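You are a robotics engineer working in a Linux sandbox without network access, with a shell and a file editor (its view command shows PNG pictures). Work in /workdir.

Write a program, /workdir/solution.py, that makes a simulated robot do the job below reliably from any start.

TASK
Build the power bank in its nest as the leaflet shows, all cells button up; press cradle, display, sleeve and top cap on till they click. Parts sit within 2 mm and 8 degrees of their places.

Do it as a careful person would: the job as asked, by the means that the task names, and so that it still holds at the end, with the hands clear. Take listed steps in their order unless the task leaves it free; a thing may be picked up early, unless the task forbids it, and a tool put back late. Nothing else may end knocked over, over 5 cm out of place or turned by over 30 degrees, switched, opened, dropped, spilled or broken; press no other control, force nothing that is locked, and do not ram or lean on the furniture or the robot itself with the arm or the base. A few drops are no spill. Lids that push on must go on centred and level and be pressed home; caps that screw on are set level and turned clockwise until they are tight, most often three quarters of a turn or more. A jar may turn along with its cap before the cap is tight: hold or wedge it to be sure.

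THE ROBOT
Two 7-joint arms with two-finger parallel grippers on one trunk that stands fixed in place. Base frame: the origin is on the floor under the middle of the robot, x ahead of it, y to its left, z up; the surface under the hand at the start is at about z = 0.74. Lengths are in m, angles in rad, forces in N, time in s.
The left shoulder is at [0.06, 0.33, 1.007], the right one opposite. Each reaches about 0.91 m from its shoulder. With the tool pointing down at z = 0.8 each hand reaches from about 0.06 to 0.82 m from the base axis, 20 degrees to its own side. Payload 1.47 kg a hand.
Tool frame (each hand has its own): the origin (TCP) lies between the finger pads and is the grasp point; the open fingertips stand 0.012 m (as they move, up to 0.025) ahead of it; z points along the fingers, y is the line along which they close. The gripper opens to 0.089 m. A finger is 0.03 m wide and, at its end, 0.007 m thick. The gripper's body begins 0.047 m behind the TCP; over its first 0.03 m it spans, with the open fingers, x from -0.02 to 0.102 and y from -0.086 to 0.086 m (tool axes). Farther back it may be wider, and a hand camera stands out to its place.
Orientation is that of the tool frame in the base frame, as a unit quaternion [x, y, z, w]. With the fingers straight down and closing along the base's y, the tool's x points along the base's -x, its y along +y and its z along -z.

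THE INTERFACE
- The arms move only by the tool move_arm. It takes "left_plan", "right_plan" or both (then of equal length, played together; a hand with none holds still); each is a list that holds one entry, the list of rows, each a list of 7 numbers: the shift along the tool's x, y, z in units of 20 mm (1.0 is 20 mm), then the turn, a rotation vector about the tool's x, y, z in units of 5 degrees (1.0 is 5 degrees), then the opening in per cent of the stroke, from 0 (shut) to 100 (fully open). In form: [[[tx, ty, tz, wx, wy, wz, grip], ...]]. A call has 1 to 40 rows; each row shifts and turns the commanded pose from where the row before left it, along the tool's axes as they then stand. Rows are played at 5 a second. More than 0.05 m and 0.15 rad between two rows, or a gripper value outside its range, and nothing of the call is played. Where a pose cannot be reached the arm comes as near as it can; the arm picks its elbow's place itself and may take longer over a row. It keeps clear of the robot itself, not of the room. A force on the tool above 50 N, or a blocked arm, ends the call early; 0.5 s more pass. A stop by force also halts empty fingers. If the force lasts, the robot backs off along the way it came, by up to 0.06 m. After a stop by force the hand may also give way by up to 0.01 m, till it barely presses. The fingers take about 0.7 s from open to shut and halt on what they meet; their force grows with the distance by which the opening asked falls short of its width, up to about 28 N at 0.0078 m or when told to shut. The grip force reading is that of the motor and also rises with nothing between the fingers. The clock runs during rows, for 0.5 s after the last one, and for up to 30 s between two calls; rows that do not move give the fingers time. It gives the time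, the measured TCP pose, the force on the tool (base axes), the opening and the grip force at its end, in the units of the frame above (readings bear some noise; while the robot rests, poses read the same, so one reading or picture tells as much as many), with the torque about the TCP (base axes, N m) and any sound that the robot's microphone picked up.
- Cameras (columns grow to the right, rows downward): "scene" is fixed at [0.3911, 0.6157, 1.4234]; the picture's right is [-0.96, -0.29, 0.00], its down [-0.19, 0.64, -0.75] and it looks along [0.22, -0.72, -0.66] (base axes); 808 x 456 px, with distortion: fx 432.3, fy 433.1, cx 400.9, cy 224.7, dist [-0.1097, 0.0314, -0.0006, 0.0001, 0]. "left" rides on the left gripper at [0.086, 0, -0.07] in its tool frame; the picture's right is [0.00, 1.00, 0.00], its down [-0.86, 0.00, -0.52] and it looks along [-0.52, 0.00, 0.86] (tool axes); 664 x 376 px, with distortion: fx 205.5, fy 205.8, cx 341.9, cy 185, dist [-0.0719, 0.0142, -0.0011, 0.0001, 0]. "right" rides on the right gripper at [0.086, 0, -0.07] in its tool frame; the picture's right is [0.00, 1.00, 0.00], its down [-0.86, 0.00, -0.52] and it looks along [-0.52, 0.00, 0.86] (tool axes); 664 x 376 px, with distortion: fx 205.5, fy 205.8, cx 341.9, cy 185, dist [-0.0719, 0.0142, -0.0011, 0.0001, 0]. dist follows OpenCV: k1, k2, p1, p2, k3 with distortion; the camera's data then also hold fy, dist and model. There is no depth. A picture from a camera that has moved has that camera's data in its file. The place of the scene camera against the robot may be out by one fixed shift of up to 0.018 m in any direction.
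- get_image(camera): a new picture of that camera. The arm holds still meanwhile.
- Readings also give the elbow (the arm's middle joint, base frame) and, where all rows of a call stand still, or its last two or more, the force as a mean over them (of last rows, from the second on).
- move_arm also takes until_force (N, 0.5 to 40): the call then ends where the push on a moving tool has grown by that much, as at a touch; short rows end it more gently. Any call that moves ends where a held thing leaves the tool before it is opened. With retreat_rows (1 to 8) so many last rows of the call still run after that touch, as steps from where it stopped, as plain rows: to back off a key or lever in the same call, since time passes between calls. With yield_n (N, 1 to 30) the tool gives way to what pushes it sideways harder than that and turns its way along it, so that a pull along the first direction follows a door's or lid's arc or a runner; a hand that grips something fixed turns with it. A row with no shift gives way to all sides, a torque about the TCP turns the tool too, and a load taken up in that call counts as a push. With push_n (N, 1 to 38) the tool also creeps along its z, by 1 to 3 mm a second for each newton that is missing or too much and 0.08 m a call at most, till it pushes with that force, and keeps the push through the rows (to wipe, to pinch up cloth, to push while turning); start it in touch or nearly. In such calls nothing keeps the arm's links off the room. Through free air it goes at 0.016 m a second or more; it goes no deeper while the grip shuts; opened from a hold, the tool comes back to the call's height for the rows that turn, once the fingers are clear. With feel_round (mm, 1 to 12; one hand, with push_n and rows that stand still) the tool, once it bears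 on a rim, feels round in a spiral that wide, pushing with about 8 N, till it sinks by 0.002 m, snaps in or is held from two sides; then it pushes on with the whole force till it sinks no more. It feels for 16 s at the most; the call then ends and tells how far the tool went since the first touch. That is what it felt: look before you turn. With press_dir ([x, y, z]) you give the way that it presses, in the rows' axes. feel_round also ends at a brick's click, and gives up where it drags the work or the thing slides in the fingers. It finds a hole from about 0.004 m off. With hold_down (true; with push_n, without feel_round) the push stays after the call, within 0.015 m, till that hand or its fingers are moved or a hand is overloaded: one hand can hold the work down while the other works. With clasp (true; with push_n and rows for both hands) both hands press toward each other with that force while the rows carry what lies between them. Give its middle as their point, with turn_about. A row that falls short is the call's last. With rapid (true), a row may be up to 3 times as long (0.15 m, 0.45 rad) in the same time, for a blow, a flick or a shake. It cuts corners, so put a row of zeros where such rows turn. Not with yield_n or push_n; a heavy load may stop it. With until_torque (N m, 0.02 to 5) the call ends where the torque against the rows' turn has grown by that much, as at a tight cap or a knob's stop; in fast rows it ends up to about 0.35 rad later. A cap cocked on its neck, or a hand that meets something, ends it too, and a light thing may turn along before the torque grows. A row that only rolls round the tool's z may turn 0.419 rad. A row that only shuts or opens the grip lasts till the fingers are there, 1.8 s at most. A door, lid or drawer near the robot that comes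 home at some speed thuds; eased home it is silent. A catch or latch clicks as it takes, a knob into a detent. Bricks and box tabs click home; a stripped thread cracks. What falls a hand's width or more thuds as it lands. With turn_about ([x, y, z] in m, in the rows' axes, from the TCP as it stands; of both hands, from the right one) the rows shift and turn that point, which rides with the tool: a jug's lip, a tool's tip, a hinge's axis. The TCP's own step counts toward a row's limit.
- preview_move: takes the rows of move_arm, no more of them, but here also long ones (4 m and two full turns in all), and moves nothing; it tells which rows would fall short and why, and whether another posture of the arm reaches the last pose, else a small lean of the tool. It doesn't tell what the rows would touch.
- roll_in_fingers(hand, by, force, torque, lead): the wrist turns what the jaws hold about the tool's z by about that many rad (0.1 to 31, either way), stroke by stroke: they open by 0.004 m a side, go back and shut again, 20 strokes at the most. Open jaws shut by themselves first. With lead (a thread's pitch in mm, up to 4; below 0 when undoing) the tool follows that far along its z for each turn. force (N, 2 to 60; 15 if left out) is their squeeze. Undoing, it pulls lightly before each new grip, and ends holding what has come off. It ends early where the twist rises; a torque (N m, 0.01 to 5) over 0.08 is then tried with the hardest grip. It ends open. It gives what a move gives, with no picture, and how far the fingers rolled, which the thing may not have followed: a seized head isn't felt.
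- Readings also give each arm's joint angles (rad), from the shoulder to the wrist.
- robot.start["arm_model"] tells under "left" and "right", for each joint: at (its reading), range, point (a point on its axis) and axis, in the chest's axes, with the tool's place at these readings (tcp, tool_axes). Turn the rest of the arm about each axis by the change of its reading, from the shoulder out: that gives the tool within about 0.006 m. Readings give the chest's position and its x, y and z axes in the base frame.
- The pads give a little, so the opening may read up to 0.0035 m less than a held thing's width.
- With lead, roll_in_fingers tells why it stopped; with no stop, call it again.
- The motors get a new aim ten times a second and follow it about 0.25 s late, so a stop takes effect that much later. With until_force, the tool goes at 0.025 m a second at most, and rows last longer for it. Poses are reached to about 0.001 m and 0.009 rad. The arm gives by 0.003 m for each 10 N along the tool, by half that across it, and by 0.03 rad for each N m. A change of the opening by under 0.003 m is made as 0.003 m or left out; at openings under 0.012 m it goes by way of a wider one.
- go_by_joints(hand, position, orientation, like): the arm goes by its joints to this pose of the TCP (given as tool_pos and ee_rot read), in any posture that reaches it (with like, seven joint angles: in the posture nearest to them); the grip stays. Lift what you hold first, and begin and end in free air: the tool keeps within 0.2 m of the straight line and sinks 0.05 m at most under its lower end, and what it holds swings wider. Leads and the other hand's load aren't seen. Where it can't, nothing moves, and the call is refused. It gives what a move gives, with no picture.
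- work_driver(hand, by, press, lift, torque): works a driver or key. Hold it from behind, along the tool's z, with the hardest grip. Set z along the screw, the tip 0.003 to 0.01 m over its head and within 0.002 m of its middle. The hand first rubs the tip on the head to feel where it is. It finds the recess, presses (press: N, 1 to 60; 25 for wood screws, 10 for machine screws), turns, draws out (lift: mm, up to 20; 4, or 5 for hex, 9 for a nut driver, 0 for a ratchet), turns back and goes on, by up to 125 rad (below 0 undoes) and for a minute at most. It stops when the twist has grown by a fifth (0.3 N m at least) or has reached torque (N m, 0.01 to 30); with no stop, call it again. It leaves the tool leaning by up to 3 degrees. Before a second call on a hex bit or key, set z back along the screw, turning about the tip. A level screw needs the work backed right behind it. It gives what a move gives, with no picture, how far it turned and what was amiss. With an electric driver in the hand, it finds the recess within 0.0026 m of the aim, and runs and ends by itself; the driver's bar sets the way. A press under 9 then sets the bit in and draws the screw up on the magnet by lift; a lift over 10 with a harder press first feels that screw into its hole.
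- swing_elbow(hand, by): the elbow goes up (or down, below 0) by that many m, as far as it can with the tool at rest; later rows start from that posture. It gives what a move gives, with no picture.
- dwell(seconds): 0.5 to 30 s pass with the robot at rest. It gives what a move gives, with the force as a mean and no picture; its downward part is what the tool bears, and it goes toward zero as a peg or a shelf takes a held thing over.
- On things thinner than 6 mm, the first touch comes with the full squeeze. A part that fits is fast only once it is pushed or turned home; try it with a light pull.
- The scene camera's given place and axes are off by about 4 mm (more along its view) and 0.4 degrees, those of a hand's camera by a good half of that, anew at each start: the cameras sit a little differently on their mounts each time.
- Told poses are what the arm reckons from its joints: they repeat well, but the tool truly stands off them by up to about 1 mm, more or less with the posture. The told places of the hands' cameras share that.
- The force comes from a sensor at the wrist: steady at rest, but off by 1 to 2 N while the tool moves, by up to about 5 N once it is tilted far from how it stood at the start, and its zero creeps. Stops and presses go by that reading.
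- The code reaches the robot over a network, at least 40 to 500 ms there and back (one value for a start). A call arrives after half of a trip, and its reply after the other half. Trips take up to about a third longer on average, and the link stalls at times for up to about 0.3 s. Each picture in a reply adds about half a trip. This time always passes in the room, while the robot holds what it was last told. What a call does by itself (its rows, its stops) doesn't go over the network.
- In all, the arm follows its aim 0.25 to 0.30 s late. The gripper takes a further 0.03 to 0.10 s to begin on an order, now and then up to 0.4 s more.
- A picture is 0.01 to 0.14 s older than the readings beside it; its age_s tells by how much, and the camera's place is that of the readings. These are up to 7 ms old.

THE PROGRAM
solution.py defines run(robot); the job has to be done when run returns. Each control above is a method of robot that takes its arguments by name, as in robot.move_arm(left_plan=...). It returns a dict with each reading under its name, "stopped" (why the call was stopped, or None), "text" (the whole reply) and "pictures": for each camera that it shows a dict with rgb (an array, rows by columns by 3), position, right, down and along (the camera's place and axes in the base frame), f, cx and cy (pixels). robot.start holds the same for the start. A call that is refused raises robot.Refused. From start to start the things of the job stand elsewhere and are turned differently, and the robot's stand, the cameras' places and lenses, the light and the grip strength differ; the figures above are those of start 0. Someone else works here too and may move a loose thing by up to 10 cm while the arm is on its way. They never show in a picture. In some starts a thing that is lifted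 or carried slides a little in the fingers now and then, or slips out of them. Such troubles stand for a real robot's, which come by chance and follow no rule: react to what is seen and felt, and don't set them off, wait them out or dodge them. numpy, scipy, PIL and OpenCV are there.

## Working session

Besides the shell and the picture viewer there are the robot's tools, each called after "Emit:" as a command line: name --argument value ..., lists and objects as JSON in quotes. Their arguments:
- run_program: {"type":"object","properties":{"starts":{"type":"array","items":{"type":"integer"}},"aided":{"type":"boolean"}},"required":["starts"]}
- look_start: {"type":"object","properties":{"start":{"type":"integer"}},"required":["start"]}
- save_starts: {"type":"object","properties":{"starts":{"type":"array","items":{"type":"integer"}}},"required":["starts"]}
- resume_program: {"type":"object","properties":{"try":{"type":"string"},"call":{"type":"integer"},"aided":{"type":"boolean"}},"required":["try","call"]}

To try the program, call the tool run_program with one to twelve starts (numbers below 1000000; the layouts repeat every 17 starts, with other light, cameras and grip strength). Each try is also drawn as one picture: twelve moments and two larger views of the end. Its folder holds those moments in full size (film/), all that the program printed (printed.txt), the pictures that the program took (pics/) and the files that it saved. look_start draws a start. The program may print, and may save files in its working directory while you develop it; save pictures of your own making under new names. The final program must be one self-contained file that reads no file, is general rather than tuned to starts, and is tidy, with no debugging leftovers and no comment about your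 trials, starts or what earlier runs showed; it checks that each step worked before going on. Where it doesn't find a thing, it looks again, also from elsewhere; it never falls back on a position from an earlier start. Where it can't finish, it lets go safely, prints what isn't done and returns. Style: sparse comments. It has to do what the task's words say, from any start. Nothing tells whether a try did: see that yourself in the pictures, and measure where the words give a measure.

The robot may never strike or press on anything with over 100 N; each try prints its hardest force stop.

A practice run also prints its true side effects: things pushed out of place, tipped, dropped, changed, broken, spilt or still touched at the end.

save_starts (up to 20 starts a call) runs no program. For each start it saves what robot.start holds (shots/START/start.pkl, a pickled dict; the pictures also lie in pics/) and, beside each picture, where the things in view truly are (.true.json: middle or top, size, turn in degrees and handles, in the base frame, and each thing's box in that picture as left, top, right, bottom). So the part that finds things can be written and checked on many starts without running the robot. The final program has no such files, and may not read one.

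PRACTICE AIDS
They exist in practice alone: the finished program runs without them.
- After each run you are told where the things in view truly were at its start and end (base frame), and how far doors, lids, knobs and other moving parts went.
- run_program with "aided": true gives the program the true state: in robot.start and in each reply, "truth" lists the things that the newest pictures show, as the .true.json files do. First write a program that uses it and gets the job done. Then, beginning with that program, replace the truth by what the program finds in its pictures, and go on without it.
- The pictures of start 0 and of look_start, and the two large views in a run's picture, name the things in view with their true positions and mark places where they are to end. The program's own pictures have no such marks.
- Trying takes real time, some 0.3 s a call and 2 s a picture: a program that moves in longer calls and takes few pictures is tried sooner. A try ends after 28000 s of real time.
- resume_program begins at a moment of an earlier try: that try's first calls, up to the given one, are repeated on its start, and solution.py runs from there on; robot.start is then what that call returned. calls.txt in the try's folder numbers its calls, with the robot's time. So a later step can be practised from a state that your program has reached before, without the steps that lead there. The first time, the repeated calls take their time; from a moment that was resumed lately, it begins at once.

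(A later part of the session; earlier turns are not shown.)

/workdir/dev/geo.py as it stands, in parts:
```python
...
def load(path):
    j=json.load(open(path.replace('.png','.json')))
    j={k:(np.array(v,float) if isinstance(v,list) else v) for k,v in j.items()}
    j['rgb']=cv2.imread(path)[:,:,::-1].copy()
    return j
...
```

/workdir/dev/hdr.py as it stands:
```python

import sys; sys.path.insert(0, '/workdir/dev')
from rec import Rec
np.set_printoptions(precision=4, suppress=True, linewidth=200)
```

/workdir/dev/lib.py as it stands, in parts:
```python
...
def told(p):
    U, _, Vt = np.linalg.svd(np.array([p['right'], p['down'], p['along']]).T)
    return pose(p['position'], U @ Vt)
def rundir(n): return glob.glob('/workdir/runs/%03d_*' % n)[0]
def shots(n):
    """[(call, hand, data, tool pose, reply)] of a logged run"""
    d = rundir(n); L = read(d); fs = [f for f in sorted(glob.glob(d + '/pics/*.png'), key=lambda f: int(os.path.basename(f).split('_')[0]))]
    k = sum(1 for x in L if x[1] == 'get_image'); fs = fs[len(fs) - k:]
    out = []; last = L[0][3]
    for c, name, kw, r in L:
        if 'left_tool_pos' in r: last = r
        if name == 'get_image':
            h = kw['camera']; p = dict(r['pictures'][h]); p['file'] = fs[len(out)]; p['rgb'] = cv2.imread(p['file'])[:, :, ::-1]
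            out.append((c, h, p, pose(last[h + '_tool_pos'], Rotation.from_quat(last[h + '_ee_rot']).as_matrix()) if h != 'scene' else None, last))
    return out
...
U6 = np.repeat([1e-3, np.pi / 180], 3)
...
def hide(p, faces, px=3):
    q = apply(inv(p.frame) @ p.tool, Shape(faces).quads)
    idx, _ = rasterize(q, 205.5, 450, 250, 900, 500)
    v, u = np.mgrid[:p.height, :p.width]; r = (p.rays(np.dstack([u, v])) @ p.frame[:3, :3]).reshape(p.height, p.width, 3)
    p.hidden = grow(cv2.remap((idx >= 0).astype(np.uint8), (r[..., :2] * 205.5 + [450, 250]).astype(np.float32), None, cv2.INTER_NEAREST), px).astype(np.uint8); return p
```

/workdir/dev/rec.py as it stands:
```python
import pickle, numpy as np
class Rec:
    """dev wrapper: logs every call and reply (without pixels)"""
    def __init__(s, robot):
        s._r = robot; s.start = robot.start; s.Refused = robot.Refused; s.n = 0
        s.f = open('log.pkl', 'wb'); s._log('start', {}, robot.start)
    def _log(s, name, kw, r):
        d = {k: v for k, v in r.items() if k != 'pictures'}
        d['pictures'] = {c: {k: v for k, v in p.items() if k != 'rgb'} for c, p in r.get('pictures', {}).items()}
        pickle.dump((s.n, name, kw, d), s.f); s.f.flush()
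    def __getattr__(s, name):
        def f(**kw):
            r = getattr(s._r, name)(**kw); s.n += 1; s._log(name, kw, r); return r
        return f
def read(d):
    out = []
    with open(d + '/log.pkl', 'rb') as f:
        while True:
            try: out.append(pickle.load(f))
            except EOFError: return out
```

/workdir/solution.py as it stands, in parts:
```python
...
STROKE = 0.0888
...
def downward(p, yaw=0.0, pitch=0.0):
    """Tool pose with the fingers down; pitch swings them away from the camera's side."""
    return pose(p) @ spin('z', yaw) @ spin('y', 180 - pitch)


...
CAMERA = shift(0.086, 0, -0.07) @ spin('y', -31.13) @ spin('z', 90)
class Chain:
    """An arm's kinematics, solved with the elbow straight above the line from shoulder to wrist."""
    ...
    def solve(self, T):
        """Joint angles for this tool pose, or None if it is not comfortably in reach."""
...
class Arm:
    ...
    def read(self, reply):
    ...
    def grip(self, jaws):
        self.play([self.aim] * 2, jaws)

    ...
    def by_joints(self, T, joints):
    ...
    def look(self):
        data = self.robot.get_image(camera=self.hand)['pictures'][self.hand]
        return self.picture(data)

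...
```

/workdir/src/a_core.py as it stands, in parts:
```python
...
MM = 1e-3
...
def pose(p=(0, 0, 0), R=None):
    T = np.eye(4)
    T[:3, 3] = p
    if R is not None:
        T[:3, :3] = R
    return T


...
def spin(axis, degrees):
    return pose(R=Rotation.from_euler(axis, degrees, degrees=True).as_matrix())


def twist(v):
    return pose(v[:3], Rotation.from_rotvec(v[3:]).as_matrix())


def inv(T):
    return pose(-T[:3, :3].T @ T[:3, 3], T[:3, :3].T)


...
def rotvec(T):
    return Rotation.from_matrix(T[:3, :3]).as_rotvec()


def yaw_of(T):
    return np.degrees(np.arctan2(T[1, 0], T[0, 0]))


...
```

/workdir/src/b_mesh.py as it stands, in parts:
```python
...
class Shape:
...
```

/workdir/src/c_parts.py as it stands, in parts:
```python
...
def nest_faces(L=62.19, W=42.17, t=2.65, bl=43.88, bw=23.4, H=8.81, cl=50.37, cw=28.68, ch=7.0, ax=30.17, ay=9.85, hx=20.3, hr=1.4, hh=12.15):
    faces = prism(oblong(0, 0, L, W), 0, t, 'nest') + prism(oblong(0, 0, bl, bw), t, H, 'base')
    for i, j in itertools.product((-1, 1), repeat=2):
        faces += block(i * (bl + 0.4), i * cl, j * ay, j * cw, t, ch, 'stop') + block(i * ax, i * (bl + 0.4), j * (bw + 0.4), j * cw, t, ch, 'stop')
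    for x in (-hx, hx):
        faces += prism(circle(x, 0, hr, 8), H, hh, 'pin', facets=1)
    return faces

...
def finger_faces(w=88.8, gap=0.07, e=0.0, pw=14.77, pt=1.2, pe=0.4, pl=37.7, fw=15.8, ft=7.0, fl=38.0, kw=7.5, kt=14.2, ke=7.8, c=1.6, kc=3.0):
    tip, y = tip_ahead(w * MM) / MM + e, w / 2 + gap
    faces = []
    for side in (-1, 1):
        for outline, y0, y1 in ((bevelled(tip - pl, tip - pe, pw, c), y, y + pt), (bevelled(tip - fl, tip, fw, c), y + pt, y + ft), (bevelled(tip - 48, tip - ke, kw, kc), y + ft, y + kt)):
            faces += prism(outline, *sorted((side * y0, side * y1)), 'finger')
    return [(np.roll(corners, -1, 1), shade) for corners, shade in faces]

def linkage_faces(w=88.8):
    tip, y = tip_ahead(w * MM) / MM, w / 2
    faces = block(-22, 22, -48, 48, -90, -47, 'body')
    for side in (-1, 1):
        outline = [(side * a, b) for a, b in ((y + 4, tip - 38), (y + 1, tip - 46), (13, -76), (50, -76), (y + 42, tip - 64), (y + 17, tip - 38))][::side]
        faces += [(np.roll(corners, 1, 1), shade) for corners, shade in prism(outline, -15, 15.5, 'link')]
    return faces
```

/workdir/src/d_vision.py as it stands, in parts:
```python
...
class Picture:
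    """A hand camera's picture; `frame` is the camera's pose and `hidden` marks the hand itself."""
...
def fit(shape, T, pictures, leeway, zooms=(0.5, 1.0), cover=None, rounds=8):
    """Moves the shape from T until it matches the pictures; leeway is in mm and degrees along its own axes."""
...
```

View /tmp/a.png

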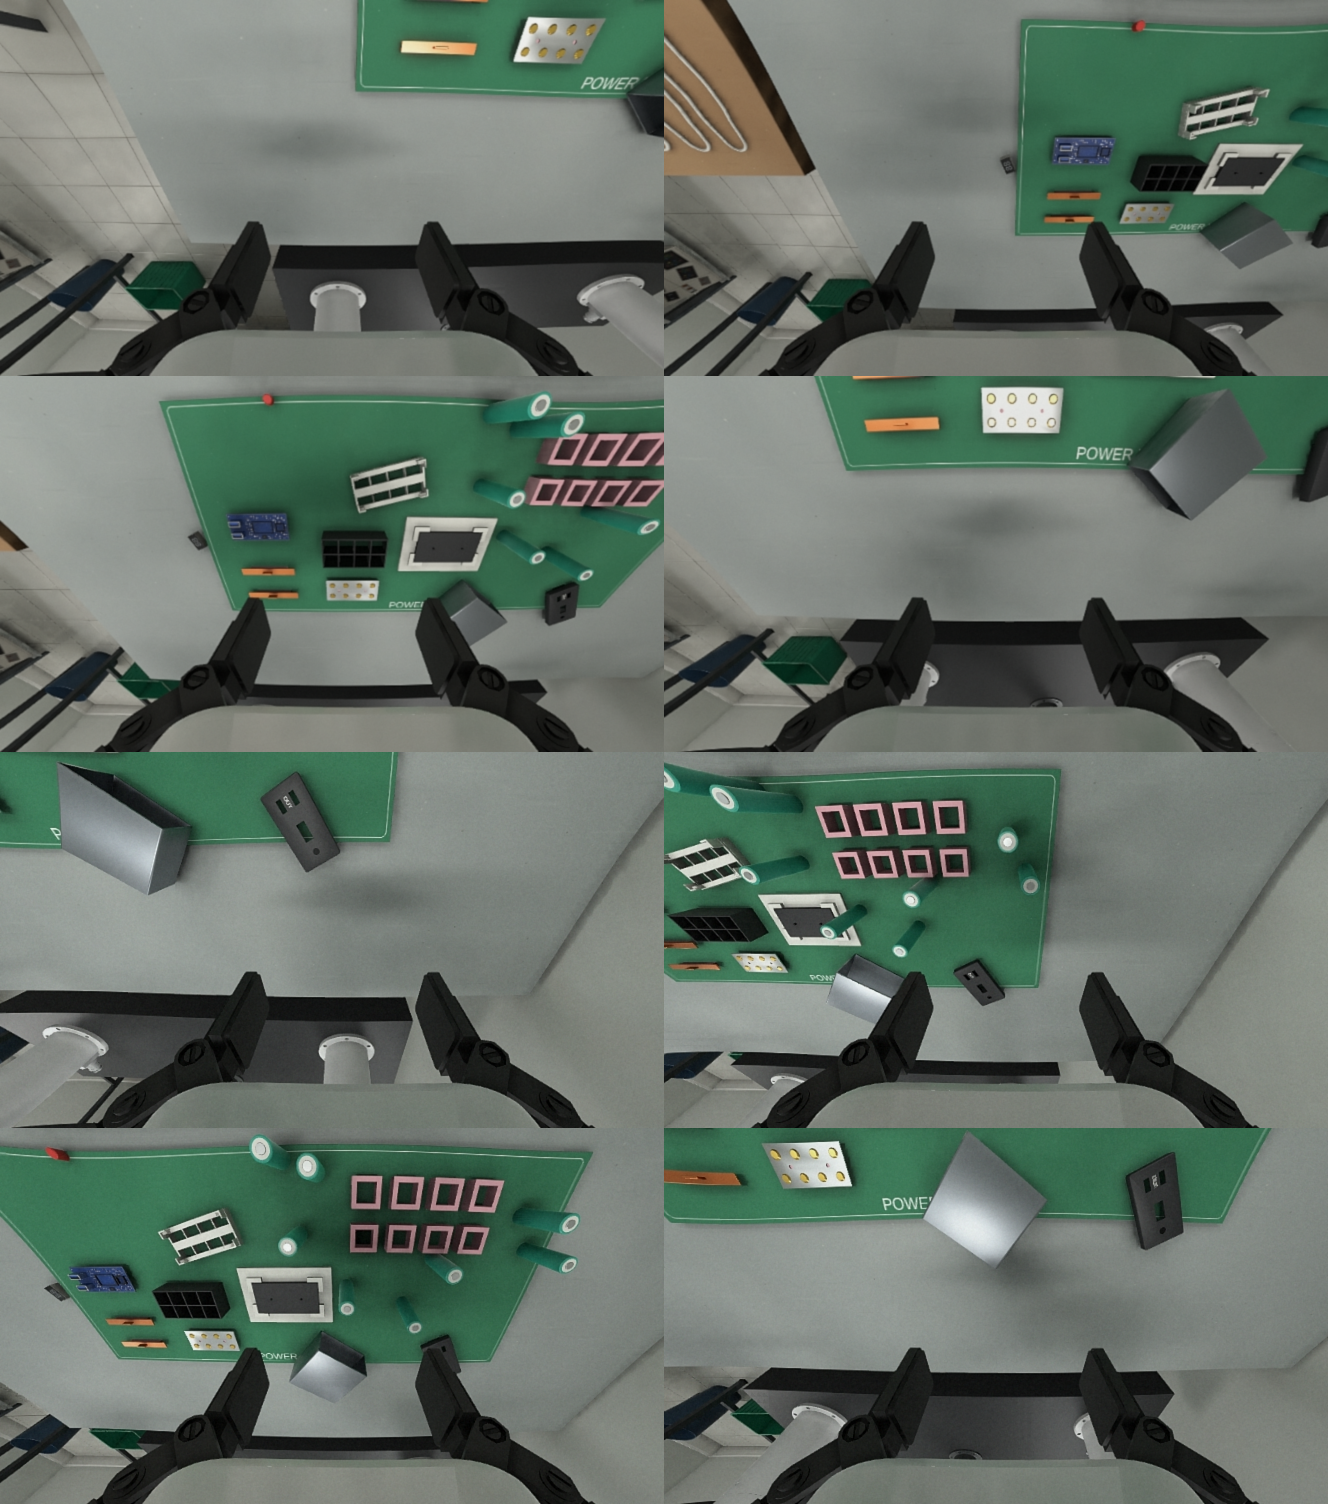

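```bash
cd /workdir && python3 - <<'E'
import re
s=open('dev/lib.py').read()
s=s.replace("def rundir(n): return glob.glob('/workdir/runs/%03d_*' % n)[0]","def rundir(n, s=None): return glob.glob('/workdir/runs/%03d_%s' % (n, '*' if s is None else 'start%d' % s))[0]")
s=s.replace("def shots(n):","def shots(n, s=None):").replace("d = rundir(n); L","d = rundir(n, s); L")
open('dev/lib.py','w').write(s)
E
cat src/*.py dev/hdr.py > solution.py; cat >> solution.py <<'E'
def run(robot):
    robot = Rec(robot)
    L, R = Arm(robot, 'left'), Arm(robot, 'right')
    def go(a, T):
        q = a.chain.solve(T)
        if q is None or not a.by_joints(T, q): print('fail', a.hand, T[:3, 3], q, a.stopped)
    def park(a): go(a, downward([0.33, 0.33 * a.side, 1.0], 100 * a.side))
    park(R)
    for a in (L, R):
        for x, y, pitch in ((0.40, 0.28, -30), (0.64, 0.28, -15), (0.64, 0.09, -15), (0.40, 0.09, -30)):
            go(a, downward([x, y * a.side, 0.92], 180, pitch)); a.grip(STROKE); a.look()
        park(a)
E
cat > /tmp/t.py <<'E'
import sys; sys.path.insert(0,'/workdir/dev')
from lib import *
st=pickle.load(open('/workdir/shots/0/start.pkl','rb'))
for h,s in (('left',1),('right',-1)):
    c=Chain(st,h)
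    for x, y, pitch in ((0.40, 0.28, -30), (0.64, 0.28, -15), (0.64, 0.09, -15), (0.40, 0.09, -30)):
        T=downward([x,y*s,0.92],180,pitch); C=T@CAMERA
        print(h,c.solve(T),C[:3,3],C[:3,2])
E
python3 /tmp/t.py
```

```text
left None [0.439 0.28  1.024] [-0.02  0.   -1.  ]
left [ 0.093  0.248  0.     1.953 -0.038  0.68   0.118] [0.705 0.28  1.01 ] [-0.278  0.    -0.961]
left [ 0.421  0.404  0.     1.721 -0.15   0.782  0.515] [0.705 0.09  1.01 ] [-0.278  0.    -0.961]
left [ 0.701 -0.323  0.     2.65  -0.719  0.512  1.283] [0.439 0.09  1.024] [-0.02  0.   -1.  ]
right None [ 0.439 -0.28   1.024] [-0.02  0.   -1.  ]
right [ 0.092  0.247  0.     1.954 -0.038  0.68   0.119] [ 0.705 -0.28   1.01 ] [-0.278  0.    -0.961]
right [ 0.421  0.403  0.     1.722 -0.15   0.781  0.516] [ 0.705 -0.09   1.01 ] [-0.278  0.    -0.961]
right [ 0.701 -0.324  0.     2.65  -0.719  0.512  1.284] [ 0.439 -0.09   1.024] [-0.02  0.   -1.  ]
```

```bash
cd /workdir && sed -i 's/((0.40, 0.28, -30), (0.64, 0.28, -15), (0.64, 0.09, -15), (0.40, 0.09, -30))/((0.42, 0.3, -10), (0.66, 0.3, -15), (0.66, 0.1, -15), (0.42, 0.1, -10))/' solution.py && tail -12 solution.py
```

```text
def run(robot):
    robot = Rec(robot)
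    L, R = Arm(robot, 'left'), Arm(robot, 'right')
    def go(a, T):
        q = a.chain.solve(T)
        if q is None or not a.by_joints(T, q): print('fail', a.hand, T[:3, 3], q, a.stopped)
    def park(a): go(a, downward([0.33, 0.33 * a.side, 1.0], 100 * a.side))
    park(R)
    for a in (L, R):
        for x, y, pitch in ((0.42, 0.3, -10), (0.66, 0.3, -15), (0.66, 0.1, -15), (0.42, 0.1, -10)):
            go(a, downward([x, y * a.side, 0.92], 180, pitch)); a.grip(STROKE); a.look()
        park(a)
```

Emit:
run_program --starts '[9,10,11,12,13,14,15,16]' --aided true

```text
start 9: the program ran to its end; ended at 38 s after 27 calls; force stops 0; side effects: none; picture: runs/007_start9/film.png
truly, at the start (base frame, m): contact plate middle [0.495, 0.095, 0.755], turned -90.0 degrees; lithium cell middle [0.602, -0.176, 0.778], turned 123.0 degrees; lithium cell middle [0.566, -0.253, 0.778], turned -76.0 degrees; lithium cell middle [0.654, -0.034, 0.778], turned 113.0 degrees; lithium cell middle [0.596, -0.291, 0.778], turned 165.0 degrees; lithium cell middle [0.717, 0.073, 0.778], turned 141.0 degrees; lithium cell middle [0.626, -0.246, 0.778], turned -157.0 degrees; lithium cell middle [0.7, -0.027, 0.778], turned -41.0 degrees; lithium cell middle [0.706, -0.338, 0.778], turned -69.0 degrees; cell spacer middle [0.654, 0.077, 0.756], turned 101.0 degrees; contact bar middle [0.485, 0.22, 0.758], turned -90.0 degrees; contact bar middle [0.53, 0.22, 0.758], turned -90.0 degrees; charging board middle [0.6, 0.22, 0.76], turned -90.0 degrees; power button cap middle [0.657, 0.0, 0.751], turned 58.0 degrees; cell cradle middle [0.549, 0.117, 0.76], turned -90.0 degrees; charge display middle [0.566, 0.309, 0.749], turned -136.0 degrees
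truly, at the end (base frame, m): contact plate middle [0.495, 0.095, 0.755], turned -90.0 degrees; lithium cell middle [0.602, -0.176, 0.778], turned 123.0 degrees; lithium cell middle [0.566, -0.253, 0.778], turned -76.0 degrees; lithium cell middle [0.654, -0.034, 0.778], turned 113.0 degrees; lithium cell middle [0.596, -0.291, 0.778], turned 165.0 degrees; lithium cell middle [0.717, 0.073, 0.778], turned 141.0 degrees; lithium cell middle [0.626, -0.246, 0.778], turned -157.0 degrees; lithium cell middle [0.7, -0.027, 0.778], turned -41.0 degrees; lithium cell middle [0.706, -0.338, 0.778], turned -69.0 degrees; cell spacer middle [0.654, 0.077, 0.756], turned 101.0 degrees; contact bar middle [0.485, 0.22, 0.758], turned -90.0 degrees; contact bar middle [0.53, 0.22, 0.758], turned -90.0 degrees; charging board middle [0.6, 0.22, 0.76], turned -90.0 degrees; cell cradle middle [0.549, 0.117, 0.76], turned -90.0 degrees; charge display middle [0.566, 0.309, 0.749], turned -136.0 degrees; metal sleeve middle [0.508, -0.149, 0.769], turned 2.0 degrees

start 10: the program ran to its end; ended at 35 s after 27 calls; force stops 0; side effects: none; picture: runs/007_start10/film.png
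truly, at the start (base frame, m): contact plate middle [0.495, 0.145, 0.755], turned -90.0 degrees; lithium cell middle [0.673, -0.21, 0.781], turned 20.0 degrees; lithium cell middle [0.605, -0.117, 0.778], turned 24.0 degrees; lithium cell middle [0.731, -0.098, 0.778], turned 130.0 degrees; lithium cell middle [0.731, -0.28, 0.778], turned -61.0 degrees; lithium cell middle [0.643, 0.057, 0.778], turned -56.0 degrees; lithium cell middle [0.573, -0.195, 0.778], turned 29.0 degrees; lithium cell middle [0.732, -0.183, 0.778], turned -69.0 degrees; lithium cell middle [0.559, -0.28, 0.778], turned 131.0 degrees; cell spacer middle [0.703, 0.177, 0.756], turned 147.0 degrees; contact bar middle [0.485, 0.27, 0.758], turned -90.0 degrees; contact bar middle [0.53, 0.27, 0.758], turned -90.0 degrees; charging board middle [0.6, 0.27, 0.76], turned -90.0 degrees; power button cap middle [0.642, -0.019, 0.751], turned -10.0 degrees; cell cradle middle [0.572, 0.166, 0.76], turned 47.0 degrees; charge display middle [0.597, 0.354, 0.751], turned -142.0 degrees
truly, at the end (base frame, m): contact plate middle [0.495, 0.145, 0.755], turned -90.0 degrees; lithium cell middle [0.605, -0.117, 0.778], turned 24.0 degrees; lithium cell middle [0.731, -0.28, 0.778], turned -61.0 degrees; lithium cell middle [0.643, 0.057, 0.778], turned -56.0 degrees; lithium cell middle [0.573, -0.195, 0.778], turned 29.0 degrees; lithium cell middle [0.559, -0.28, 0.778], turned 131.0 degrees; cell spacer middle [0.703, 0.177, 0.756], turned 147.0 degrees; contact bar middle [0.485, 0.27, 0.758], turned -90.0 degrees; contact bar middle [0.53, 0.27, 0.758], turned -90.0 degrees; charging board middle [0.6, 0.27, 0.76], turned -90.0 degrees; cell cradle middle [0.572, 0.166, 0.76], turned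 47.0 degrees; charge display middle [0.597, 0.354, 0.751], turned -142.0 degrees; metal sleeve middle [0.454, -0.123, 0.769], turned -108.0 degrees; top cap middle [0.462, 0.036, 0.752], turned -32.0 degrees

start 11: the program ran to its end; ended at 42 s after 27 calls; force stops 0; side effects: none; picture: runs/007_start11/film.png
truly, at the start (base frame, m): contact plate middle [0.495, 0.095, 0.755], turned -90.0 degrees; lithium cell middle [0.698, -0.074, 0.778], turned -65.0 degrees; lithium cell middle [0.67, -0.027, 0.778], turned 118.0 degrees; lithium cell middle [0.564, -0.251, 0.778], turned -117.0 degrees; lithium cell middle [0.642, -0.335, 0.778], turned 79.0 degrees; lithium cell middle [0.692, 0.016, 0.778], turned 20.0 degrees; lithium cell middle [0.643, -0.07, 0.778], turned -130.0 degrees; lithium cell middle [0.717, -0.03, 0.778], turned -160.0 degrees; lithium cell middle [0.606, -0.32, 0.778], turned -101.0 degrees; cell spacer middle [0.69, 0.087, 0.756], turned 170.0 degrees; contact bar middle [0.485, 0.22, 0.758], turned -90.0 degrees; contact bar middle [0.53, 0.22, 0.758], turned -90.0 degrees; charging board middle [0.6, 0.22, 0.76], turned -90.0 degrees; power button cap middle [0.617, -0.009, 0.751], turned -63.0 degrees; cell cradle middle [0.589, 0.123, 0.76], turned 108.0 degrees; charge display middle [0.704, 0.222, 0.751], turned 148.0 degrees
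truly, at the end (base frame, m): contact plate middle [0.495, 0.095, 0.755], turned -90.0 degrees; lithium cell middle [0.698, -0.074, 0.778], turned -65.0 degrees; lithium cell middle [0.67, -0.027, 0.778], turned 118.0 degrees; lithium cell middle [0.564, -0.251, 0.778], turned -117.0 degrees; lithium cell middle [0.642, -0.335, 0.778], turned 79.0 degrees; lithium cell middle [0.692, 0.016, 0.778], turned 20.0 degrees; lithium cell middle [0.643, -0.07, 0.778], turned -130.0 degrees; lithium cell middle [0.717, -0.03, 0.778], turned -160.0 degrees; lithium cell middle [0.606, -0.32, 0.778], turned -101.0 degrees; cell spacer middle [0.69, 0.087, 0.756], turned 170.0 degrees; contact bar middle [0.485, 0.22, 0.758], turned -90.0 degrees; contact bar middle [0.53, 0.22, 0.758], turned -90.0 degrees; charging board middle [0.6, 0.22, 0.76], turned -90.0 degrees; cell cradle middle [0.589, 0.123, 0.76], turned 108.0 degrees; charge display middle [0.704, 0.222, 0.751], turned 148.0 degrees; metal sleeve middle [0.445, -0.032, 0.769], turned -15.0 degrees

start 12: the program ran to its end; ended at 37 s after 27 calls; force stops 0; side effects: none; picture: runs/007_start12/film.png
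truly, at the start (base frame, m): contact plate middle [0.495, 0.145, 0.755], turned -90.0 degrees; lithium cell middle [0.556, -0.083, 0.778], turned -123.0 degrees; lithium cell middle [0.762, -0.024, 0.77], turned -13.0 degrees; lithium cell middle [0.574, -0.139, 0.778], turned 155.0 degrees; lithium cell middle [0.687, -0.26, 0.778], turned 178.0 degrees; lithium cell middle [0.688, 0.074, 0.778], turned -128.0 degrees; lithium cell middle [0.638, -0.04, 0.778], turned 47.0 degrees; lithium cell middle [0.738, 0.045, 0.778], turned -179.0 degrees; lithium cell middle [0.598, -0.268, 0.778], turned -55.0 degrees; cell spacer middle [0.701, 0.184, 0.756], turned -36.0 degrees; contact bar middle [0.485, 0.27, 0.758], turned -90.0 degrees; contact bar middle [0.53, 0.27, 0.758], turned -90.0 degrees; charging board middle [0.6, 0.27, 0.76], turned -90.0 degrees; power button cap middle [0.649, 0.071, 0.751], turned 156.0 degrees; cell cradle middle [0.57, 0.145, 0.76], turned -90.0 degrees; charge display middle [0.655, 0.281, 0.751], turned -173.0 degrees
truly, at the end (base frame, m): contact plate middle [0.495, 0.145, 0.755], turned -90.0 degrees; lithium cell middle [0.556, -0.083, 0.778], turned -123.0 degrees; lithium cell middle [0.762, -0.024, 0.77], turned -13.0 degrees; lithium cell middle [0.574, -0.139, 0.778], turned 155.0 degrees; lithium cell middle [0.687, -0.26, 0.778], turned 178.0 degrees; lithium cell middle [0.688, 0.074, 0.778], turned -128.0 degrees; lithium cell middle [0.638, -0.04, 0.778], turned 47.0 degrees; lithium cell middle [0.738, 0.045, 0.778], turned -179.0 degrees; lithium cell middle [0.598, -0.268, 0.778], turned -55.0 degrees; cell spacer middle [0.701, 0.184, 0.756], turned -36.0 degrees; contact bar middle [0.485, 0.27,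 0.758], turned -90.0 degrees; contact bar middle [0.53, 0.27, 0.758], turned -90.0 degrees; charging board middle [0.6, 0.27, 0.76], turned -90.0 degrees; power button cap middle [0.649, 0.071, 0.751], turned 156.0 degrees; cell cradle middle [0.57, 0.145, 0.76], turned -90.0 degrees; charge display middle [0.655, 0.281, 0.751], turned -173.0 degrees

start 13: the program ran to its end; ended at 47 s after 27 calls; force stops 0; side effects: none; picture: runs/007_start13/film.png
truly, at the start (base frame, m): contact plate middle [0.545, 0.045, 0.755], turned -90.0 degrees; lithium cell middle [0.626, -0.19, 0.778], turned 23.0 degrees; lithium cell middle [0.64, -0.249, 0.778], turned -82.0 degrees; lithium cell middle [0.759, -0.131, 0.778], turned 54.0 degrees; lithium cell middle [0.643, -0.392, 0.778], turned -3.0 degrees; lithium cell middle [0.707, -0.073, 0.778], turned -50.0 degrees; lithium cell middle [0.66, -0.301, 0.778], turned -15.0 degrees; lithium cell middle [0.716, -0.017, 0.778], turned 75.0 degrees; lithium cell middle [0.783, -0.321, 0.778], turned -123.0 degrees; cell spacer middle [0.744, 0.064, 0.756], turned -115.0 degrees; contact bar middle [0.535, 0.17, 0.758], turned -90.0 degrees; contact bar middle [0.58, 0.17, 0.758], turned -90.0 degrees; charging board middle [0.65, 0.17, 0.76], turned -90.0 degrees; cell cradle middle [0.644, 0.072, 0.76], turned -101.0 degrees; charge display middle [0.727, 0.233, 0.751], turned -86.0 degrees; metal sleeve middle [0.457, -0.186, 0.767], turned 85.0 degrees
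truly, at the end (base frame, m): contact plate middle [0.545, 0.045, 0.755], turned -90.0 degrees; lithium cell middle [0.626, -0.19, 0.778], turned 23.0 degrees; lithium cell middle [0.64, -0.249, 0.778], turned -82.0 degrees; lithium cell middle [0.759, -0.131, 0.778], turned 54.0 degrees; lithium cell middle [0.643, -0.392, 0.778], turned -3.0 degrees; lithium cell middle [0.707, -0.073, 0.778], turned -50.0 degrees; lithium cell middle [0.66, -0.301, 0.778], turned -15.0 degrees; lithium cell middle [0.716, -0.017, 0.778], turned 75.0 degrees; lithium cell middle [0.783, -0.321, 0.778], turned -123.0 degrees; cell spacer middle [0.744, 0.064, 0.756], turned -115.0 degrees; contact bar middle [0.535, 0.17, 0.758], turned -90.0 degrees; contact bar middle [0.58, 0.17, 0.758], turned -90.0 degrees; charging board middle [0.65, 0.17, 0.76], turned -90.0 degrees; cell cradle middle [0.644, 0.072, 0.76], turned -101.0 degrees; charge display middle [0.727, 0.233, 0.751], turned -86.0 degrees; metal sleeve middle [0.457, -0.186, 0.767], turned 85.0 degrees

start 14: the program ran to its end; ended at 34 s after 27 calls; force stops 0; side effects: none; picture: runs/007_start14/film.png
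truly, at the start (base frame, m): contact plate middle [0.495, 0.095, 0.755], turned -90.0 degrees; lithium cell middle [0.734, 0.079, 0.778], turned -127.0 degrees; lithium cell middle [0.725, -0.051, 0.778], turned 130.0 degrees; lithium cell middle [0.58, -0.126, 0.778], turned 54.0 degrees; lithium cell middle [0.7, -0.343, 0.778], turned -163.0 degrees; lithium cell middle [0.622, -0.258, 0.778], turned -154.0 degrees; lithium cell middle [0.718, -0.104, 0.778], turned 72.0 degrees; lithium cell middle [0.636, 0.022, 0.778], turned -157.0 degrees; lithium cell middle [0.754, -0.324, 0.772], turned 111.0 degrees; cell spacer middle [0.634, -0.055, 0.756], turned 89.0 degrees; contact bar middle [0.485, 0.22, 0.758], turned -90.0 degrees; contact bar middle [0.53, 0.22, 0.758], turned -90.0 degrees; charging board middle [0.6, 0.22, 0.76], turned -90.0 degrees; power button cap middle [0.581, 0.159, 0.751], turned -46.0 degrees; cell cradle middle [0.57, 0.095, 0.76], turned -90.0 degrees; charge display middle [0.579, 0.302, 0.751], turned -42.0 degrees
truly, at the end (base frame, m): contact plate middle [0.495, 0.095, 0.755], turned -90.0 degrees; lithium cell middle [0.734, 0.079, 0.778], turned -127.0 degrees; lithium cell middle [0.725, -0.051, 0.778], turned 130.0 degrees; lithium cell middle [0.58, -0.126, 0.778], turned 54.0 degrees; lithium cell middle [0.7, -0.343, 0.778], turned -163.0 degrees; lithium cell middle [0.622, -0.258, 0.778], turned -154.0 degrees; lithium cell middle [0.718, -0.104, 0.778], turned 72.0 degrees; lithium cell middle [0.636, 0.022, 0.778], turned -157.0 degrees; lithium cell middle [0.754, -0.324, 0.772], turned 111.0 degrees; cell spacer middle [0.634, -0.055, 0.756], turned 89.0 degrees; contact bar middle [0.485, 0.22, 0.758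], turned -90.0 degrees; contact bar middle [0.53, 0.22, 0.758], turned -90.0 degrees; charging board middle [0.6, 0.22, 0.76], turned -90.0 degrees; power button cap middle [0.581, 0.159, 0.751], turned -46.0 degrees; cell cradle middle [0.57, 0.095, 0.76], turned -90.0 degrees; charge display middle [0.579, 0.302, 0.751], turned -42.0 degrees

start 15: the program ran to its end; ended at 36 s after 27 calls; force stops 0; side effects: none; picture: runs/007_start15/film.png
truly, at the start (base frame, m): contact plate middle [0.495, 0.195, 0.755], turned -90.0 degrees; lithium cell middle [0.554, -0.087, 0.778], turned 111.0 degrees; lithium cell middle [0.692, 0.014, 0.778], turned 92.0 degrees; lithium cell middle [0.562, -0.051, 0.778], turned 162.0 degrees; lithium cell middle [0.739, -0.176, 0.778], turned -146.0 degrees; lithium cell middle [0.59, -0.089, 0.778], turned 86.0 degrees; lithium cell middle [0.731, -0.029, 0.778], turned 20.0 degrees; lithium cell middle [0.629, 0.1, 0.778], turned 104.0 degrees; lithium cell middle [0.647, -0.199, 0.778], turned -46.0 degrees; cell spacer middle [0.712, 0.144, 0.756], turned -71.0 degrees; contact bar middle [0.485, 0.32, 0.758], turned -90.0 degrees; contact bar middle [0.53, 0.32, 0.758], turned -90.0 degrees; charging board middle [0.6, 0.32, 0.76], turned -90.0 degrees; power button cap middle [0.727, 0.067, 0.751], turned 55.0 degrees; cell cradle middle [0.57, 0.195, 0.76], turned -90.0 degrees; charge display middle [0.72, 0.367, 0.751], turned 115.0 degrees
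truly, at the end (base frame, m): contact plate middle [0.495, 0.195, 0.755], turned -90.0 degrees; lithium cell middle [0.554, -0.087, 0.778], turned 111.0 degrees; lithium cell middle [0.692, 0.014, 0.778], turned 92.0 degrees; lithium cell middle [0.562, -0.051, 0.778], turned 162.0 degrees; lithium cell middle [0.739, -0.176, 0.778], turned -146.0 degrees; lithium cell middle [0.59, -0.089, 0.778], turned 86.0 degrees; lithium cell middle [0.731, -0.029, 0.778], turned 20.0 degrees; lithium cell middle [0.629, 0.1, 0.778], turned 104.0 degrees; lithium cell middle [0.647, -0.199, 0.778], turned -46.0 degrees; cell spacer middle [0.712, 0.144, 0.756], turned -71.0 degrees; contact bar middle [0.485, 0.32, 0.758], turned -90.0 degrees; contact bar middle [0.53, 0.32, 0.758], turned -90.0 degrees; charging board middle [0.6, 0.32, 0.76], turned -90.0 degrees; power button cap middle [0.727, 0.067, 0.751], turned 55.0 degrees; cell cradle middle [0.57, 0.195, 0.76], turned -90.0 degrees; charge display middle [0.72, 0.367, 0.751], turned 115.0 degrees

start 16: the program ran to its end; ended at 35 s after 27 calls; force stops 0; side effects: none; picture: runs/007_start16/film.png
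truly, at the start (base frame, m): contact plate middle [0.545, 0.195, 0.755], turned -90.0 degrees; lithium cell middle [0.746, 0.195, 0.778], turned -103.0 degrees; lithium cell middle [0.625, -0.087, 0.778], turned -12.0 degrees; lithium cell middle [0.778, 0.019, 0.778], turned -60.0 degrees; lithium cell middle [0.765, -0.252, 0.778], turned 154.0 degrees; lithium cell middle [0.731, 0.01, 0.778], turned -119.0 degrees; lithium cell middle [0.783, 0.107, 0.778], turned 99.0 degrees; lithium cell middle [0.615, -0.009, 0.778], turned -135.0 degrees; lithium cell middle [0.685, -0.257, 0.778], turned -172.0 degrees; cell spacer middle [0.709, 0.097, 0.756], turned 156.0 degrees; contact bar middle [0.535, 0.32, 0.758], turned -90.0 degrees; contact bar middle [0.58, 0.32, 0.758], turned -90.0 degrees; charging board middle [0.65, 0.32, 0.76], turned -90.0 degrees; cell cradle middle [0.62, 0.195, 0.76], turned -90.0 degrees; charge display middle [0.707, 0.4, 0.751], turned -37.0 degrees; metal sleeve middle [0.544, -0.244, 0.769], turned 12.0 degrees
truly, at the end (base frame, m): contact plate middle [0.545, 0.195, 0.755], turned -90.0 degrees; lithium cell middle [0.746, 0.195, 0.778], turned -103.0 degrees; lithium cell middle [0.625, -0.087, 0.778], turned -12.0 degrees; lithium cell middle [0.778, 0.019, 0.778], turned -60.0 degrees; lithium cell middle [0.765, -0.252, 0.778], turned 154.0 degrees; lithium cell middle [0.731, 0.01, 0.778], turned -119.0 degrees; lithium cell middle [0.783, 0.107, 0.778], turned 99.0 degrees; lithium cell middle [0.615, -0.009, 0.778], turned -135.0 degrees; lithium cell middle [0.685, -0.257, 0.778], turned -172.0 degrees; cell spacer middle [0.709, 0.097, 0.756], turned 156.0 degrees; contact bar middle [0.535, 0.32, 0.758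], turned -90.0 degrees; contact bar middle [0.58, 0.32, 0.758], turned -90.0 degrees; charging board middle [0.65, 0.32, 0.76], turned -90.0 degrees; cell cradle middle [0.62, 0.195, 0.76], turned -90.0 degrees; charge display middle [0.707, 0.4, 0.751], turned -37.0 degrees; metal sleeve middle [0.544, -0.244, 0.769], turned 12.0 degrees
```

```bash
cd /workdir && cat > dev/cal1.py <<'E'
import sys; sys.path.insert(0,'/workdir/dev')
from lib import *
NEST=Shape(nest_faces())
def rawpic(s, mount=CAMERA):
    C=told(s[2]); tool=pose(s[3][:3,3], C[:3,:3]@CAMERA[:3,:3].T)
    p=Picture(s[2], tool@mount); p.tool=tool; p.opening=s[4][s[1]+'_opening']; return p
def log6(T): return np.r_[T[:3,3], rotvec(T)]
def root(H, noise):
    w,V=np.linalg.eigh(np.linalg.inv(np.linalg.inv(H+np.eye(6))+np.diag((noise*U6)**2)))
    return (V*np.sqrt(w.clip(0))).T
from scipy.optimize import least_squares
for st in map(int,sys.argv[1:]):
    S=shots(6,st); tr=S[0][4]['truth']; 
    plate=[t for t in read(rundir(6,st))[0][3]['truth'] if t['name']=='contact plate'][0]['centre']
    N0=pose([plate[0]+.075,plate[1]-.13,.746])@spin('z',-90)
    for hand in ('left','right'):
        ps=[rawpic(s) for s in S if s[1]==hand]
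        F=[];Ns=[]
        for p in ps[3:]:
            hide(p,linkage_faces(p.opening/MM))
            m=fit(Shape(finger_faces(p.opening/MM)),p.tool,[p],(4,4,4,.5,.5,.5)); F.append((inv(p.frame)@m.T,root(m.results[0]['hessian'],np.array([.05,.05,.05,.05,.05,.05])),m.score))
        for p in ps[4:]:
            hide(p,linkage_faces(p.opening/MM)+finger_faces(p.opening/MM))
            m=fit(NEST,N0,[p],(5,5,5,2,2,2)); Ns.append((inv(p.frame)@m.T,root(m.results[0]['hessian'],np.array([.15,.15,.15,.02,.02,.02])),m.score,p.tool))
        def res(x,useF=1,useN=1,raw=False):
            M=twist(x[:6]*U6)@CAMERA; N=N0@twist(x[6:]*U6)
            a=[log6(inv(f[0])@inv(M)) for f in F]; b=[log6(inv(n[0])@inv(n[3]@M)@N) for n in Ns]
            if raw: return np.array(a)/U6,np.array(b)/U6
            return np.concatenate([useF*f[1]@d for f,d in zip(F,a)]+[useN*n[1]@d for n,d in zip(Ns,b)]+[x/[3,3,3,.2,.2,.2,3,3,3,.15,.15,1]])
        x=least_squares(res,np.zeros(12)).x; xf=least_squares(res,np.zeros(12),args=(1,0)).x; xn=least_squares(res,np.zeros(12),args=(0,1)).x
        a,b=res(x,raw=True)
        print(st,hand,'both',x.round(2),'chi',(res(x)**2).sum().round(0),'sc',np.round([np.min([f[2] for f in F]),np.min([f[2] for f in Ns])],2))
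        print('     fing',xf[:6].round(2),' nest',xn.round(2)); print('     rms f',np.sqrt((a**2).mean(0)).round(2),'n',np.sqrt((b**2).mean(0)).round(2))
E
time python3 dev/cal1.py 0 1 2 3 5
```

```text
0 left both [ 3.26 -0.64 -3.82  0.27  0.25  0.07 -0.38 -0.21 -0.12 -0.11  0.09  0.09] chi 353.0 sc [0.53 0.79]
     fing [ 3.29 -0.67 -3.82  0.22  0.3   0.04]  nest [ 2.88 -0.33 -2.02  0.34  0.29  0.01 -0.38 -0.21 -1.91 -0.11  0.09  0.16]
     rms f [0.23 0.05 0.31 0.1  0.36 0.1 ] n [0.35 0.14 0.14 0.22 0.09 0.01]
0 right both [ 1.44 -0.07 -3.18  0.29  0.01  0.05 -0.28  0.01  0.27 -0.1   0.05 -0.01] chi 294.0 sc [0.49 0.78]
     fing [ 1.45 -0.09 -3.17  0.24 -0.06  0.01]  nest [ 1.18  0.26 -1.46  0.38  0.06  0.01 -0.28  0.01 -1.44 -0.1   0.05  0.03]
     rms f [0.22 0.02 0.36 0.09 0.26 0.05] n [0.15 0.11 0.22 0.17 0.12 0.01]
1 left both [ 0.31  1.63 -4.72  0.08 -0.09 -0.09 -0.53  0.29 -0.67  0.03  0.1   0.07] chi 168.0 sc [0.5  0.81]
     fing [ 0.31  1.62 -4.72  0.09 -0.08 -0.1 ]  nest [ 0.3   1.7  -2.68  0.09 -0.09 -0.   -0.53  0.29 -2.7   0.04  0.1  -0.02]
     rms f [0.08 0.03 0.26 0.07 0.37 0.1 ] n [0.07 0.12 0.31 0.05 0.13 0.03]
1 right both [-0.91 -0.24  0.92 -0.09  0.03  0.09  0.05  0.04  0.37 -0.14 -0.04  0.02] chi 373.0 sc [0.44 0.79]
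     fing [-0.86 -0.24  0.91 -0.12  0.26  0.08]  nest [-1.32 -0.18  0.74 -0.07  0.06  0.    0.05  0.04  0.56 -0.14 -0.04  0.1 ]
     rms f [0.19 0.07 0.41 0.13 0.36 0.2 ] n [0.34 0.15 0.18 0.08 0.05 0.01]
2 left both [-1.03  0.16  3.52  0.02  0.36  0.08 -0.41 -0.25 -0.16 -0.22  0.03  0.02] chi 140.0 sc [0.56 0.78]
     fing [-1.03  0.17  3.52 -0.01  0.25  0.07]  nest [-1.16  0.17  1.8   0.02  0.39  0.   -0.41 -0.25  1.56 -0.22  0.03  0.09]
     rms f [0.12 0.02 0.19 0.06 0.26 0.04] n [0.15 0.07 0.32 0.1  0.13 0.02]
2 right both [-0.77  1.77 -0.19 -0.05  0.04  0.15 -0.04  0.11  0.3  -0.16 -0.01 -0.11] chi 296.0 sc [0.51 0.79]
     fing [-0.75  1.77 -0.2  -0.13  0.15  0.12]  nest [-1.02  1.96  0.13  0.01  0.06  0.01 -0.04  0.11 -0.01 -0.16 -0.01  0.03]
     rms f [0.16 0.07 0.36 0.13 0.13 0.22] n [0.21 0.08 0.33 0.07 0.04 0.01]
3 left both [ 2.08 -2.23 -2.86  0.16  0.01  0.06 -0.25 -0.06  0.12 -0.14 -0.09 -0.08] chi 402.0 sc [0.49 0.79]
     fing [ 2.11 -2.25 -2.89  0.16  0.39  0.04]  nest [ 1.68 -1.91 -1.01  0.22  0.03 -0.02 -0.25 -0.06 -1.72 -0.14 -0.09  0.  ]
     rms f [0.17 0.07 0.34 0.2  0.4  0.13] n [0.43 0.16 0.16 0.1  0.09 0.01]
3 right both [-0.44  1.74  0.16  0.05  0.35 -0.07  0.16 -0.18 -0.44 -0.12 -0.04 -0.07] chi 259.0 sc [0.46 0.8 ]
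     fing [-0.4   1.74  0.16  0.    0.35 -0.09]  nest [-0.89  1.7  -0.03  0.07  0.41 -0.    0.16 -0.18 -0.23 -0.12 -0.04 -0.14]
     rms f [0.21 0.08 0.25 0.17 0.37 0.18] n [0.31 0.09 0.18 0.07 0.1  0.04]
5 left both [ 0.42  0.59 -2.54  0.14  0.14 -0.26 -0.24 -0.29 -0.3  -0.18 -0.03  0.03] chi 148.0 sc [0.5  0.77]
     fing [ 0.43  0.59 -2.53  0.1  -0.04 -0.27]  nest [ 0.11  0.54 -1.19  0.18  0.21 -0.01 -0.24 -0.29 -1.63 -0.18 -0.03 -0.22]
     rms f [0.14 0.05 0.16 0.07 0.27 0.1 ] n [0.17 0.05 0.36 0.13 0.1  0.01]
5 right both [ 0.23  1.32 -2.02 -0.03  0.2   0.12 -0.21  0.13  0.69 -0.34  0.09 -0.04] chi 437.0 sc [0.49 0.79]
     fing [ 0.26  1.31 -2.04 -0.12  0.44  0.08]  nest [-0.18  1.54 -0.52  0.04  0.23  0.02 -0.21  0.13 -0.79 -0.33  0.09  0.06]
     rms f [0.21 0.08 0.38 0.18 0.34 0.15] n [0.33 0.14 0.2  0.2  0.2  0.03]
real	0m25.557s
user	0m23.663s
sys	0m1.172s
```

```bash
cd /workdir && cat >> dev/cal1.py <<'E'
        if os.environ.get('V'):
            for p,d,f in zip(ps[3:],a,F): print('       f',round(p.opening,4),d.round(2),round(f[2],2))
            for p,d in zip(ps[4:],b): print('       n',p.tool[2,3].round(3),round(yaw_of(p.tool)),d.round(2))
E
V=1 python3 dev/cal1.py 6 7 8
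```

```text
6 left both [ 2.57 -0.64 -3.32  0.06  0.08  0.24 -0.59  0.56  1.06  0.06  0.08  0.06] chi 142.0 sc [0.51 0.78]
     fing [ 2.57 -0.64 -3.31  0.05 -0.01  0.23]  nest [ 2.57 -0.42 -1.12  0.09  0.09  0.01 -0.59  0.56 -1.14  0.06  0.08  0.3 ]
     rms f [0.14 0.03 0.22 0.04 0.25 0.11] n [0.24 0.05 0.24 0.06 0.07 0.02]
       f 0.0888 [-0.13  0.02  0.22  0.03  0.13  0.02] 0.65
       f 0.06 [ 0.14  0.02 -0.25 -0.04 -0.3  -0.  ] 0.64
       f 0.04 [ 0.1   0.02 -0.28  0.02  0.07  0.2 ] 0.54
       f 0.06 [ 0.17  0.   -0.14  0.02 -0.38  0.  ] 0.51
       f 0.0888 [-0.15 -0.07  0.18 -0.07 -0.22 -0.14] 0.6
       n 0.93 -90 [ 0.06 -0.06  0.18  0.03  0.08  0.02]
       n 0.93 90 [ 0.3  -0.01  0.28 -0.11 -0.08 -0.02]
       n 0.85 90 [-0.36  0.07 -0.28 -0.02  0.05 -0.01]
       n 0.85 -90 [-0.   -0.   -0.19  0.02 -0.05  0.  ]
6 right both [-2.71  0.48  0.99 -0.13  0.23  0.19 -0.13 -0.48 -0.33 -0.12  0.01  0.09] chi 444.0 sc [0.56 0.78]
     fing [-2.65  0.48  0.99 -0.22  0.54  0.16]  nest [-3.3   0.7   0.4  -0.06  0.27  0.01 -0.13 -0.47  0.27 -0.12  0.01  0.28]
     rms f [0.19 0.06 0.37 0.17 0.38 0.11] n [0.5  0.09 0.17 0.17 0.06 0.02]
       f 0.0888 [-0.11 -0.12  0.45 -0.2   0.66 -0.13] 0.69
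       f 0.06 [ 0.15  0.01 -0.17  0.17 -0.11  0.13] 0.57
       f 0.04 [ 0.27  0.03 -0.58 -0.08  0.48  0.03] 0.67
       f 0.06 [ 0.24  0.01 -0.26 -0.25  0.09 -0.14] 0.59
       f 0.0888 [-0.15  0.07  0.22 -0.01  0.12  0.06] 0.56
       n 0.93 90 [ 0.59 -0.15 -0.05 -0.08 -0.05  0.02]
       n 0.93 -90 [-0.56  0.08  0.29  0.33  0.03 -0.03]
       n 0.85 -90 [-0.42  0.06 -0.18  0.01 -0.07 -0.01]
       n 0.85 90 [ 0.39  0.01 -0.04 -0.06  0.08  0.01]
7 left both [ 1.08  1.39 -1.56 -0.2   0.09  0.14 -1.71  0.11 -0.33 -0.26 -0.01  0.15] chi 281.0 sc [0.53 0.79]
     fing [ 1.1   1.38 -1.57 -0.24  0.13  0.13]  nest [ 0.73  1.54 -0.82 -0.16  0.14  0.03 -1.71  0.11 -1.06 -0.26 -0.01  0.27]
     rms f [0.18 0.02 0.3  0.09 0.34 0.09] n [0.33 0.18 0.09 0.14 0.06 0.02]
       f 0.0887 [-0.13  0.02  0.3   0.01  0.42  0.09] 0.7
       f 0.06 [ 0.21 -0.02 -0.32 -0.11 -0.55 -0.1 ] 0.67
       f 0.04 [ 0.2   0.01 -0.38 -0.08  0.04  0.  ] 0.55
       f 0.06 [ 0.22 -0.02 -0.23 -0.16 -0.32 -0.13] 0.53
       f 0.0887 [-0.15 -0.02  0.26 -0.04 -0.04 -0.04] 0.63
       n 0.93 -90 [-0.26  0.21  0.15 -0.14  0.05  0.03]
       n 0.93 90 [ 0.55  0.14 -0.03  0.21 -0.   -0.  ]
       n 0.85 90 [-0.06 -0.16 -0.02 -0.1   0.08 -0.02]
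       n 0.85 -90 [-0.22 -0.19 -0.1   0.09 -0.08  0.01]
7 right both [-0.41  0.51 -0.89 -0.01  0.26  0.01 -0.22  0.04  0.48 -0.25  0.09  0.05] chi 421.0 sc [0.52 0.8 ]
     fing [-0.38  0.5  -0.9  -0.07  0.32 -0.02]  nest [-0.76  0.64 -0.12  0.04  0.3  -0.   -0.22  0.04 -0.29 -0.25  0.09  0.06]
     rms f [0.24 0.06 0.4  0.15 0.39 0.12] n [0.29 0.16 0.2  0.11 0.05 0.02]
       f 0.0887 [-0.17 -0.06  0.39 -0.08  0.48 -0.04] 0.7
       f 0.06 [ 0.13 -0.04 -0.11 -0.14 -0.51 -0.11] 0.56
       f 0.04 [ 0.34  0.   -0.64  0.01  0.3  -0.  ] 0.62
       f 0.06 [ 0.23 -0.01 -0.34 -0.18 -0.17 -0.11] 0.6
       f 0.0887 [-0.28  0.11  0.32  0.23 -0.39  0.21] 0.52
       n 0.93 90 [0.44 0.02 0.15 0.16 0.05 0.04]
       n 0.93 -90 [-0.28  0.23  0.28  0.13 -0.03 -0.  ]
       n 0.85 -90 [-0.23 -0.22 -0.22  0.03 -0.06 -0.01]
       n 0.85 90 [ 0.08 -0.03 -0.13 -0.09  0.05 -0.02]
8 left both [ 0.89 -0.42 -5.39 -0.13  0.11  0.06 -0.69 -0.08 -0.34 -0.22  0.01  0.06] chi 249.0 sc [0.51 0.8 ]
     fing [ 0.9  -0.44 -5.39 -0.19  0.    0.02]  nest [ 0.73 -0.08 -2.71 -0.04  0.14  0.   -0.7  -0.08 -3.01 -0.22  0.    0.12]
     rms f [0.15 0.03 0.29 0.11 0.32 0.1 ] n [0.12 0.1  0.16 0.12 0.11 0.02]
       f 0.0888 [-0.13  0.03  0.25  0.03  0.28  0.08] 0.63
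       f 0.06 [ 0.18 -0.04 -0.15 -0.04 -0.42 -0.12] 0.69
       f 0.04 [ 0.08  0.02 -0.49 -0.22 -0.34  0.1 ] 0.52
       f 0.06 [ 0.19 -0.   -0.22 -0.04 -0.33 -0.03] 0.51
       f 0.0888 [-0.14 -0.06  0.25 -0.1  -0.16 -0.13] 0.65
       n 0.93 -90 [-0.14 -0.13  0.13 -0.1   0.18 -0.03]
       n 0.93 90 [ 0.18  0.13  0.14  0.05 -0.03  0.01]
       n 0.85 90 [-0.06  0.04 -0.26 -0.12  0.07  0.02]
       n 0.85 -90 [ 0.02 -0.04 -0.03  0.17 -0.1  -0.01]
8 right both [-0.41  1.23 -4.32 -0.16  0.41  0.03 -1.56  0.19  1.58 -0.14  0.08  0.05] chi 868.0 sc [0.44 0.72]
     fing [-0.38  1.21 -4.34 -0.19  0.89 -0.  ]  nest [-0.86  1.54 -1.2  -0.08  0.44  0.01 -1.56  0.18 -1.51 -0.14  0.08  0.07]
     rms f [0.28 0.12 0.72 0.25 0.62 0.28] n [0.42 0.11 0.05 0.18 0.1  0.03]
       f 0.0888 [-0.18 -0.11  0.43 -0.17  0.83 -0.19] 0.53
       f 0.06 [ 0.18 -0.06 -0.71 -0.42  0.38 -0.2 ] 0.48
       f 0.04 [ 0.48 -0.04 -0.86  0.09  0.97 -0.25] 0.61
       f 0.06 [ 0.26  0.06 -0.55  0.14  0.1   0.33] 0.5
       f 0.0888 [-0.19  0.21  0.91  0.3   0.4   0.38] 0.44
       n 0.93 90 [ 0.6   0.04 -0.02  0.28  0.12 -0.  ]
       n 0.93 -90 [-0.39 -0.16  0.05  0.1   0.13  0.04]
       n 0.85 -90 [-0.4  -0.03  0.05  0.11 -0.09 -0.04]
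       n 0.85 90 [ 0.21  0.14 -0.08 -0.17  0.02  0.  ]
```

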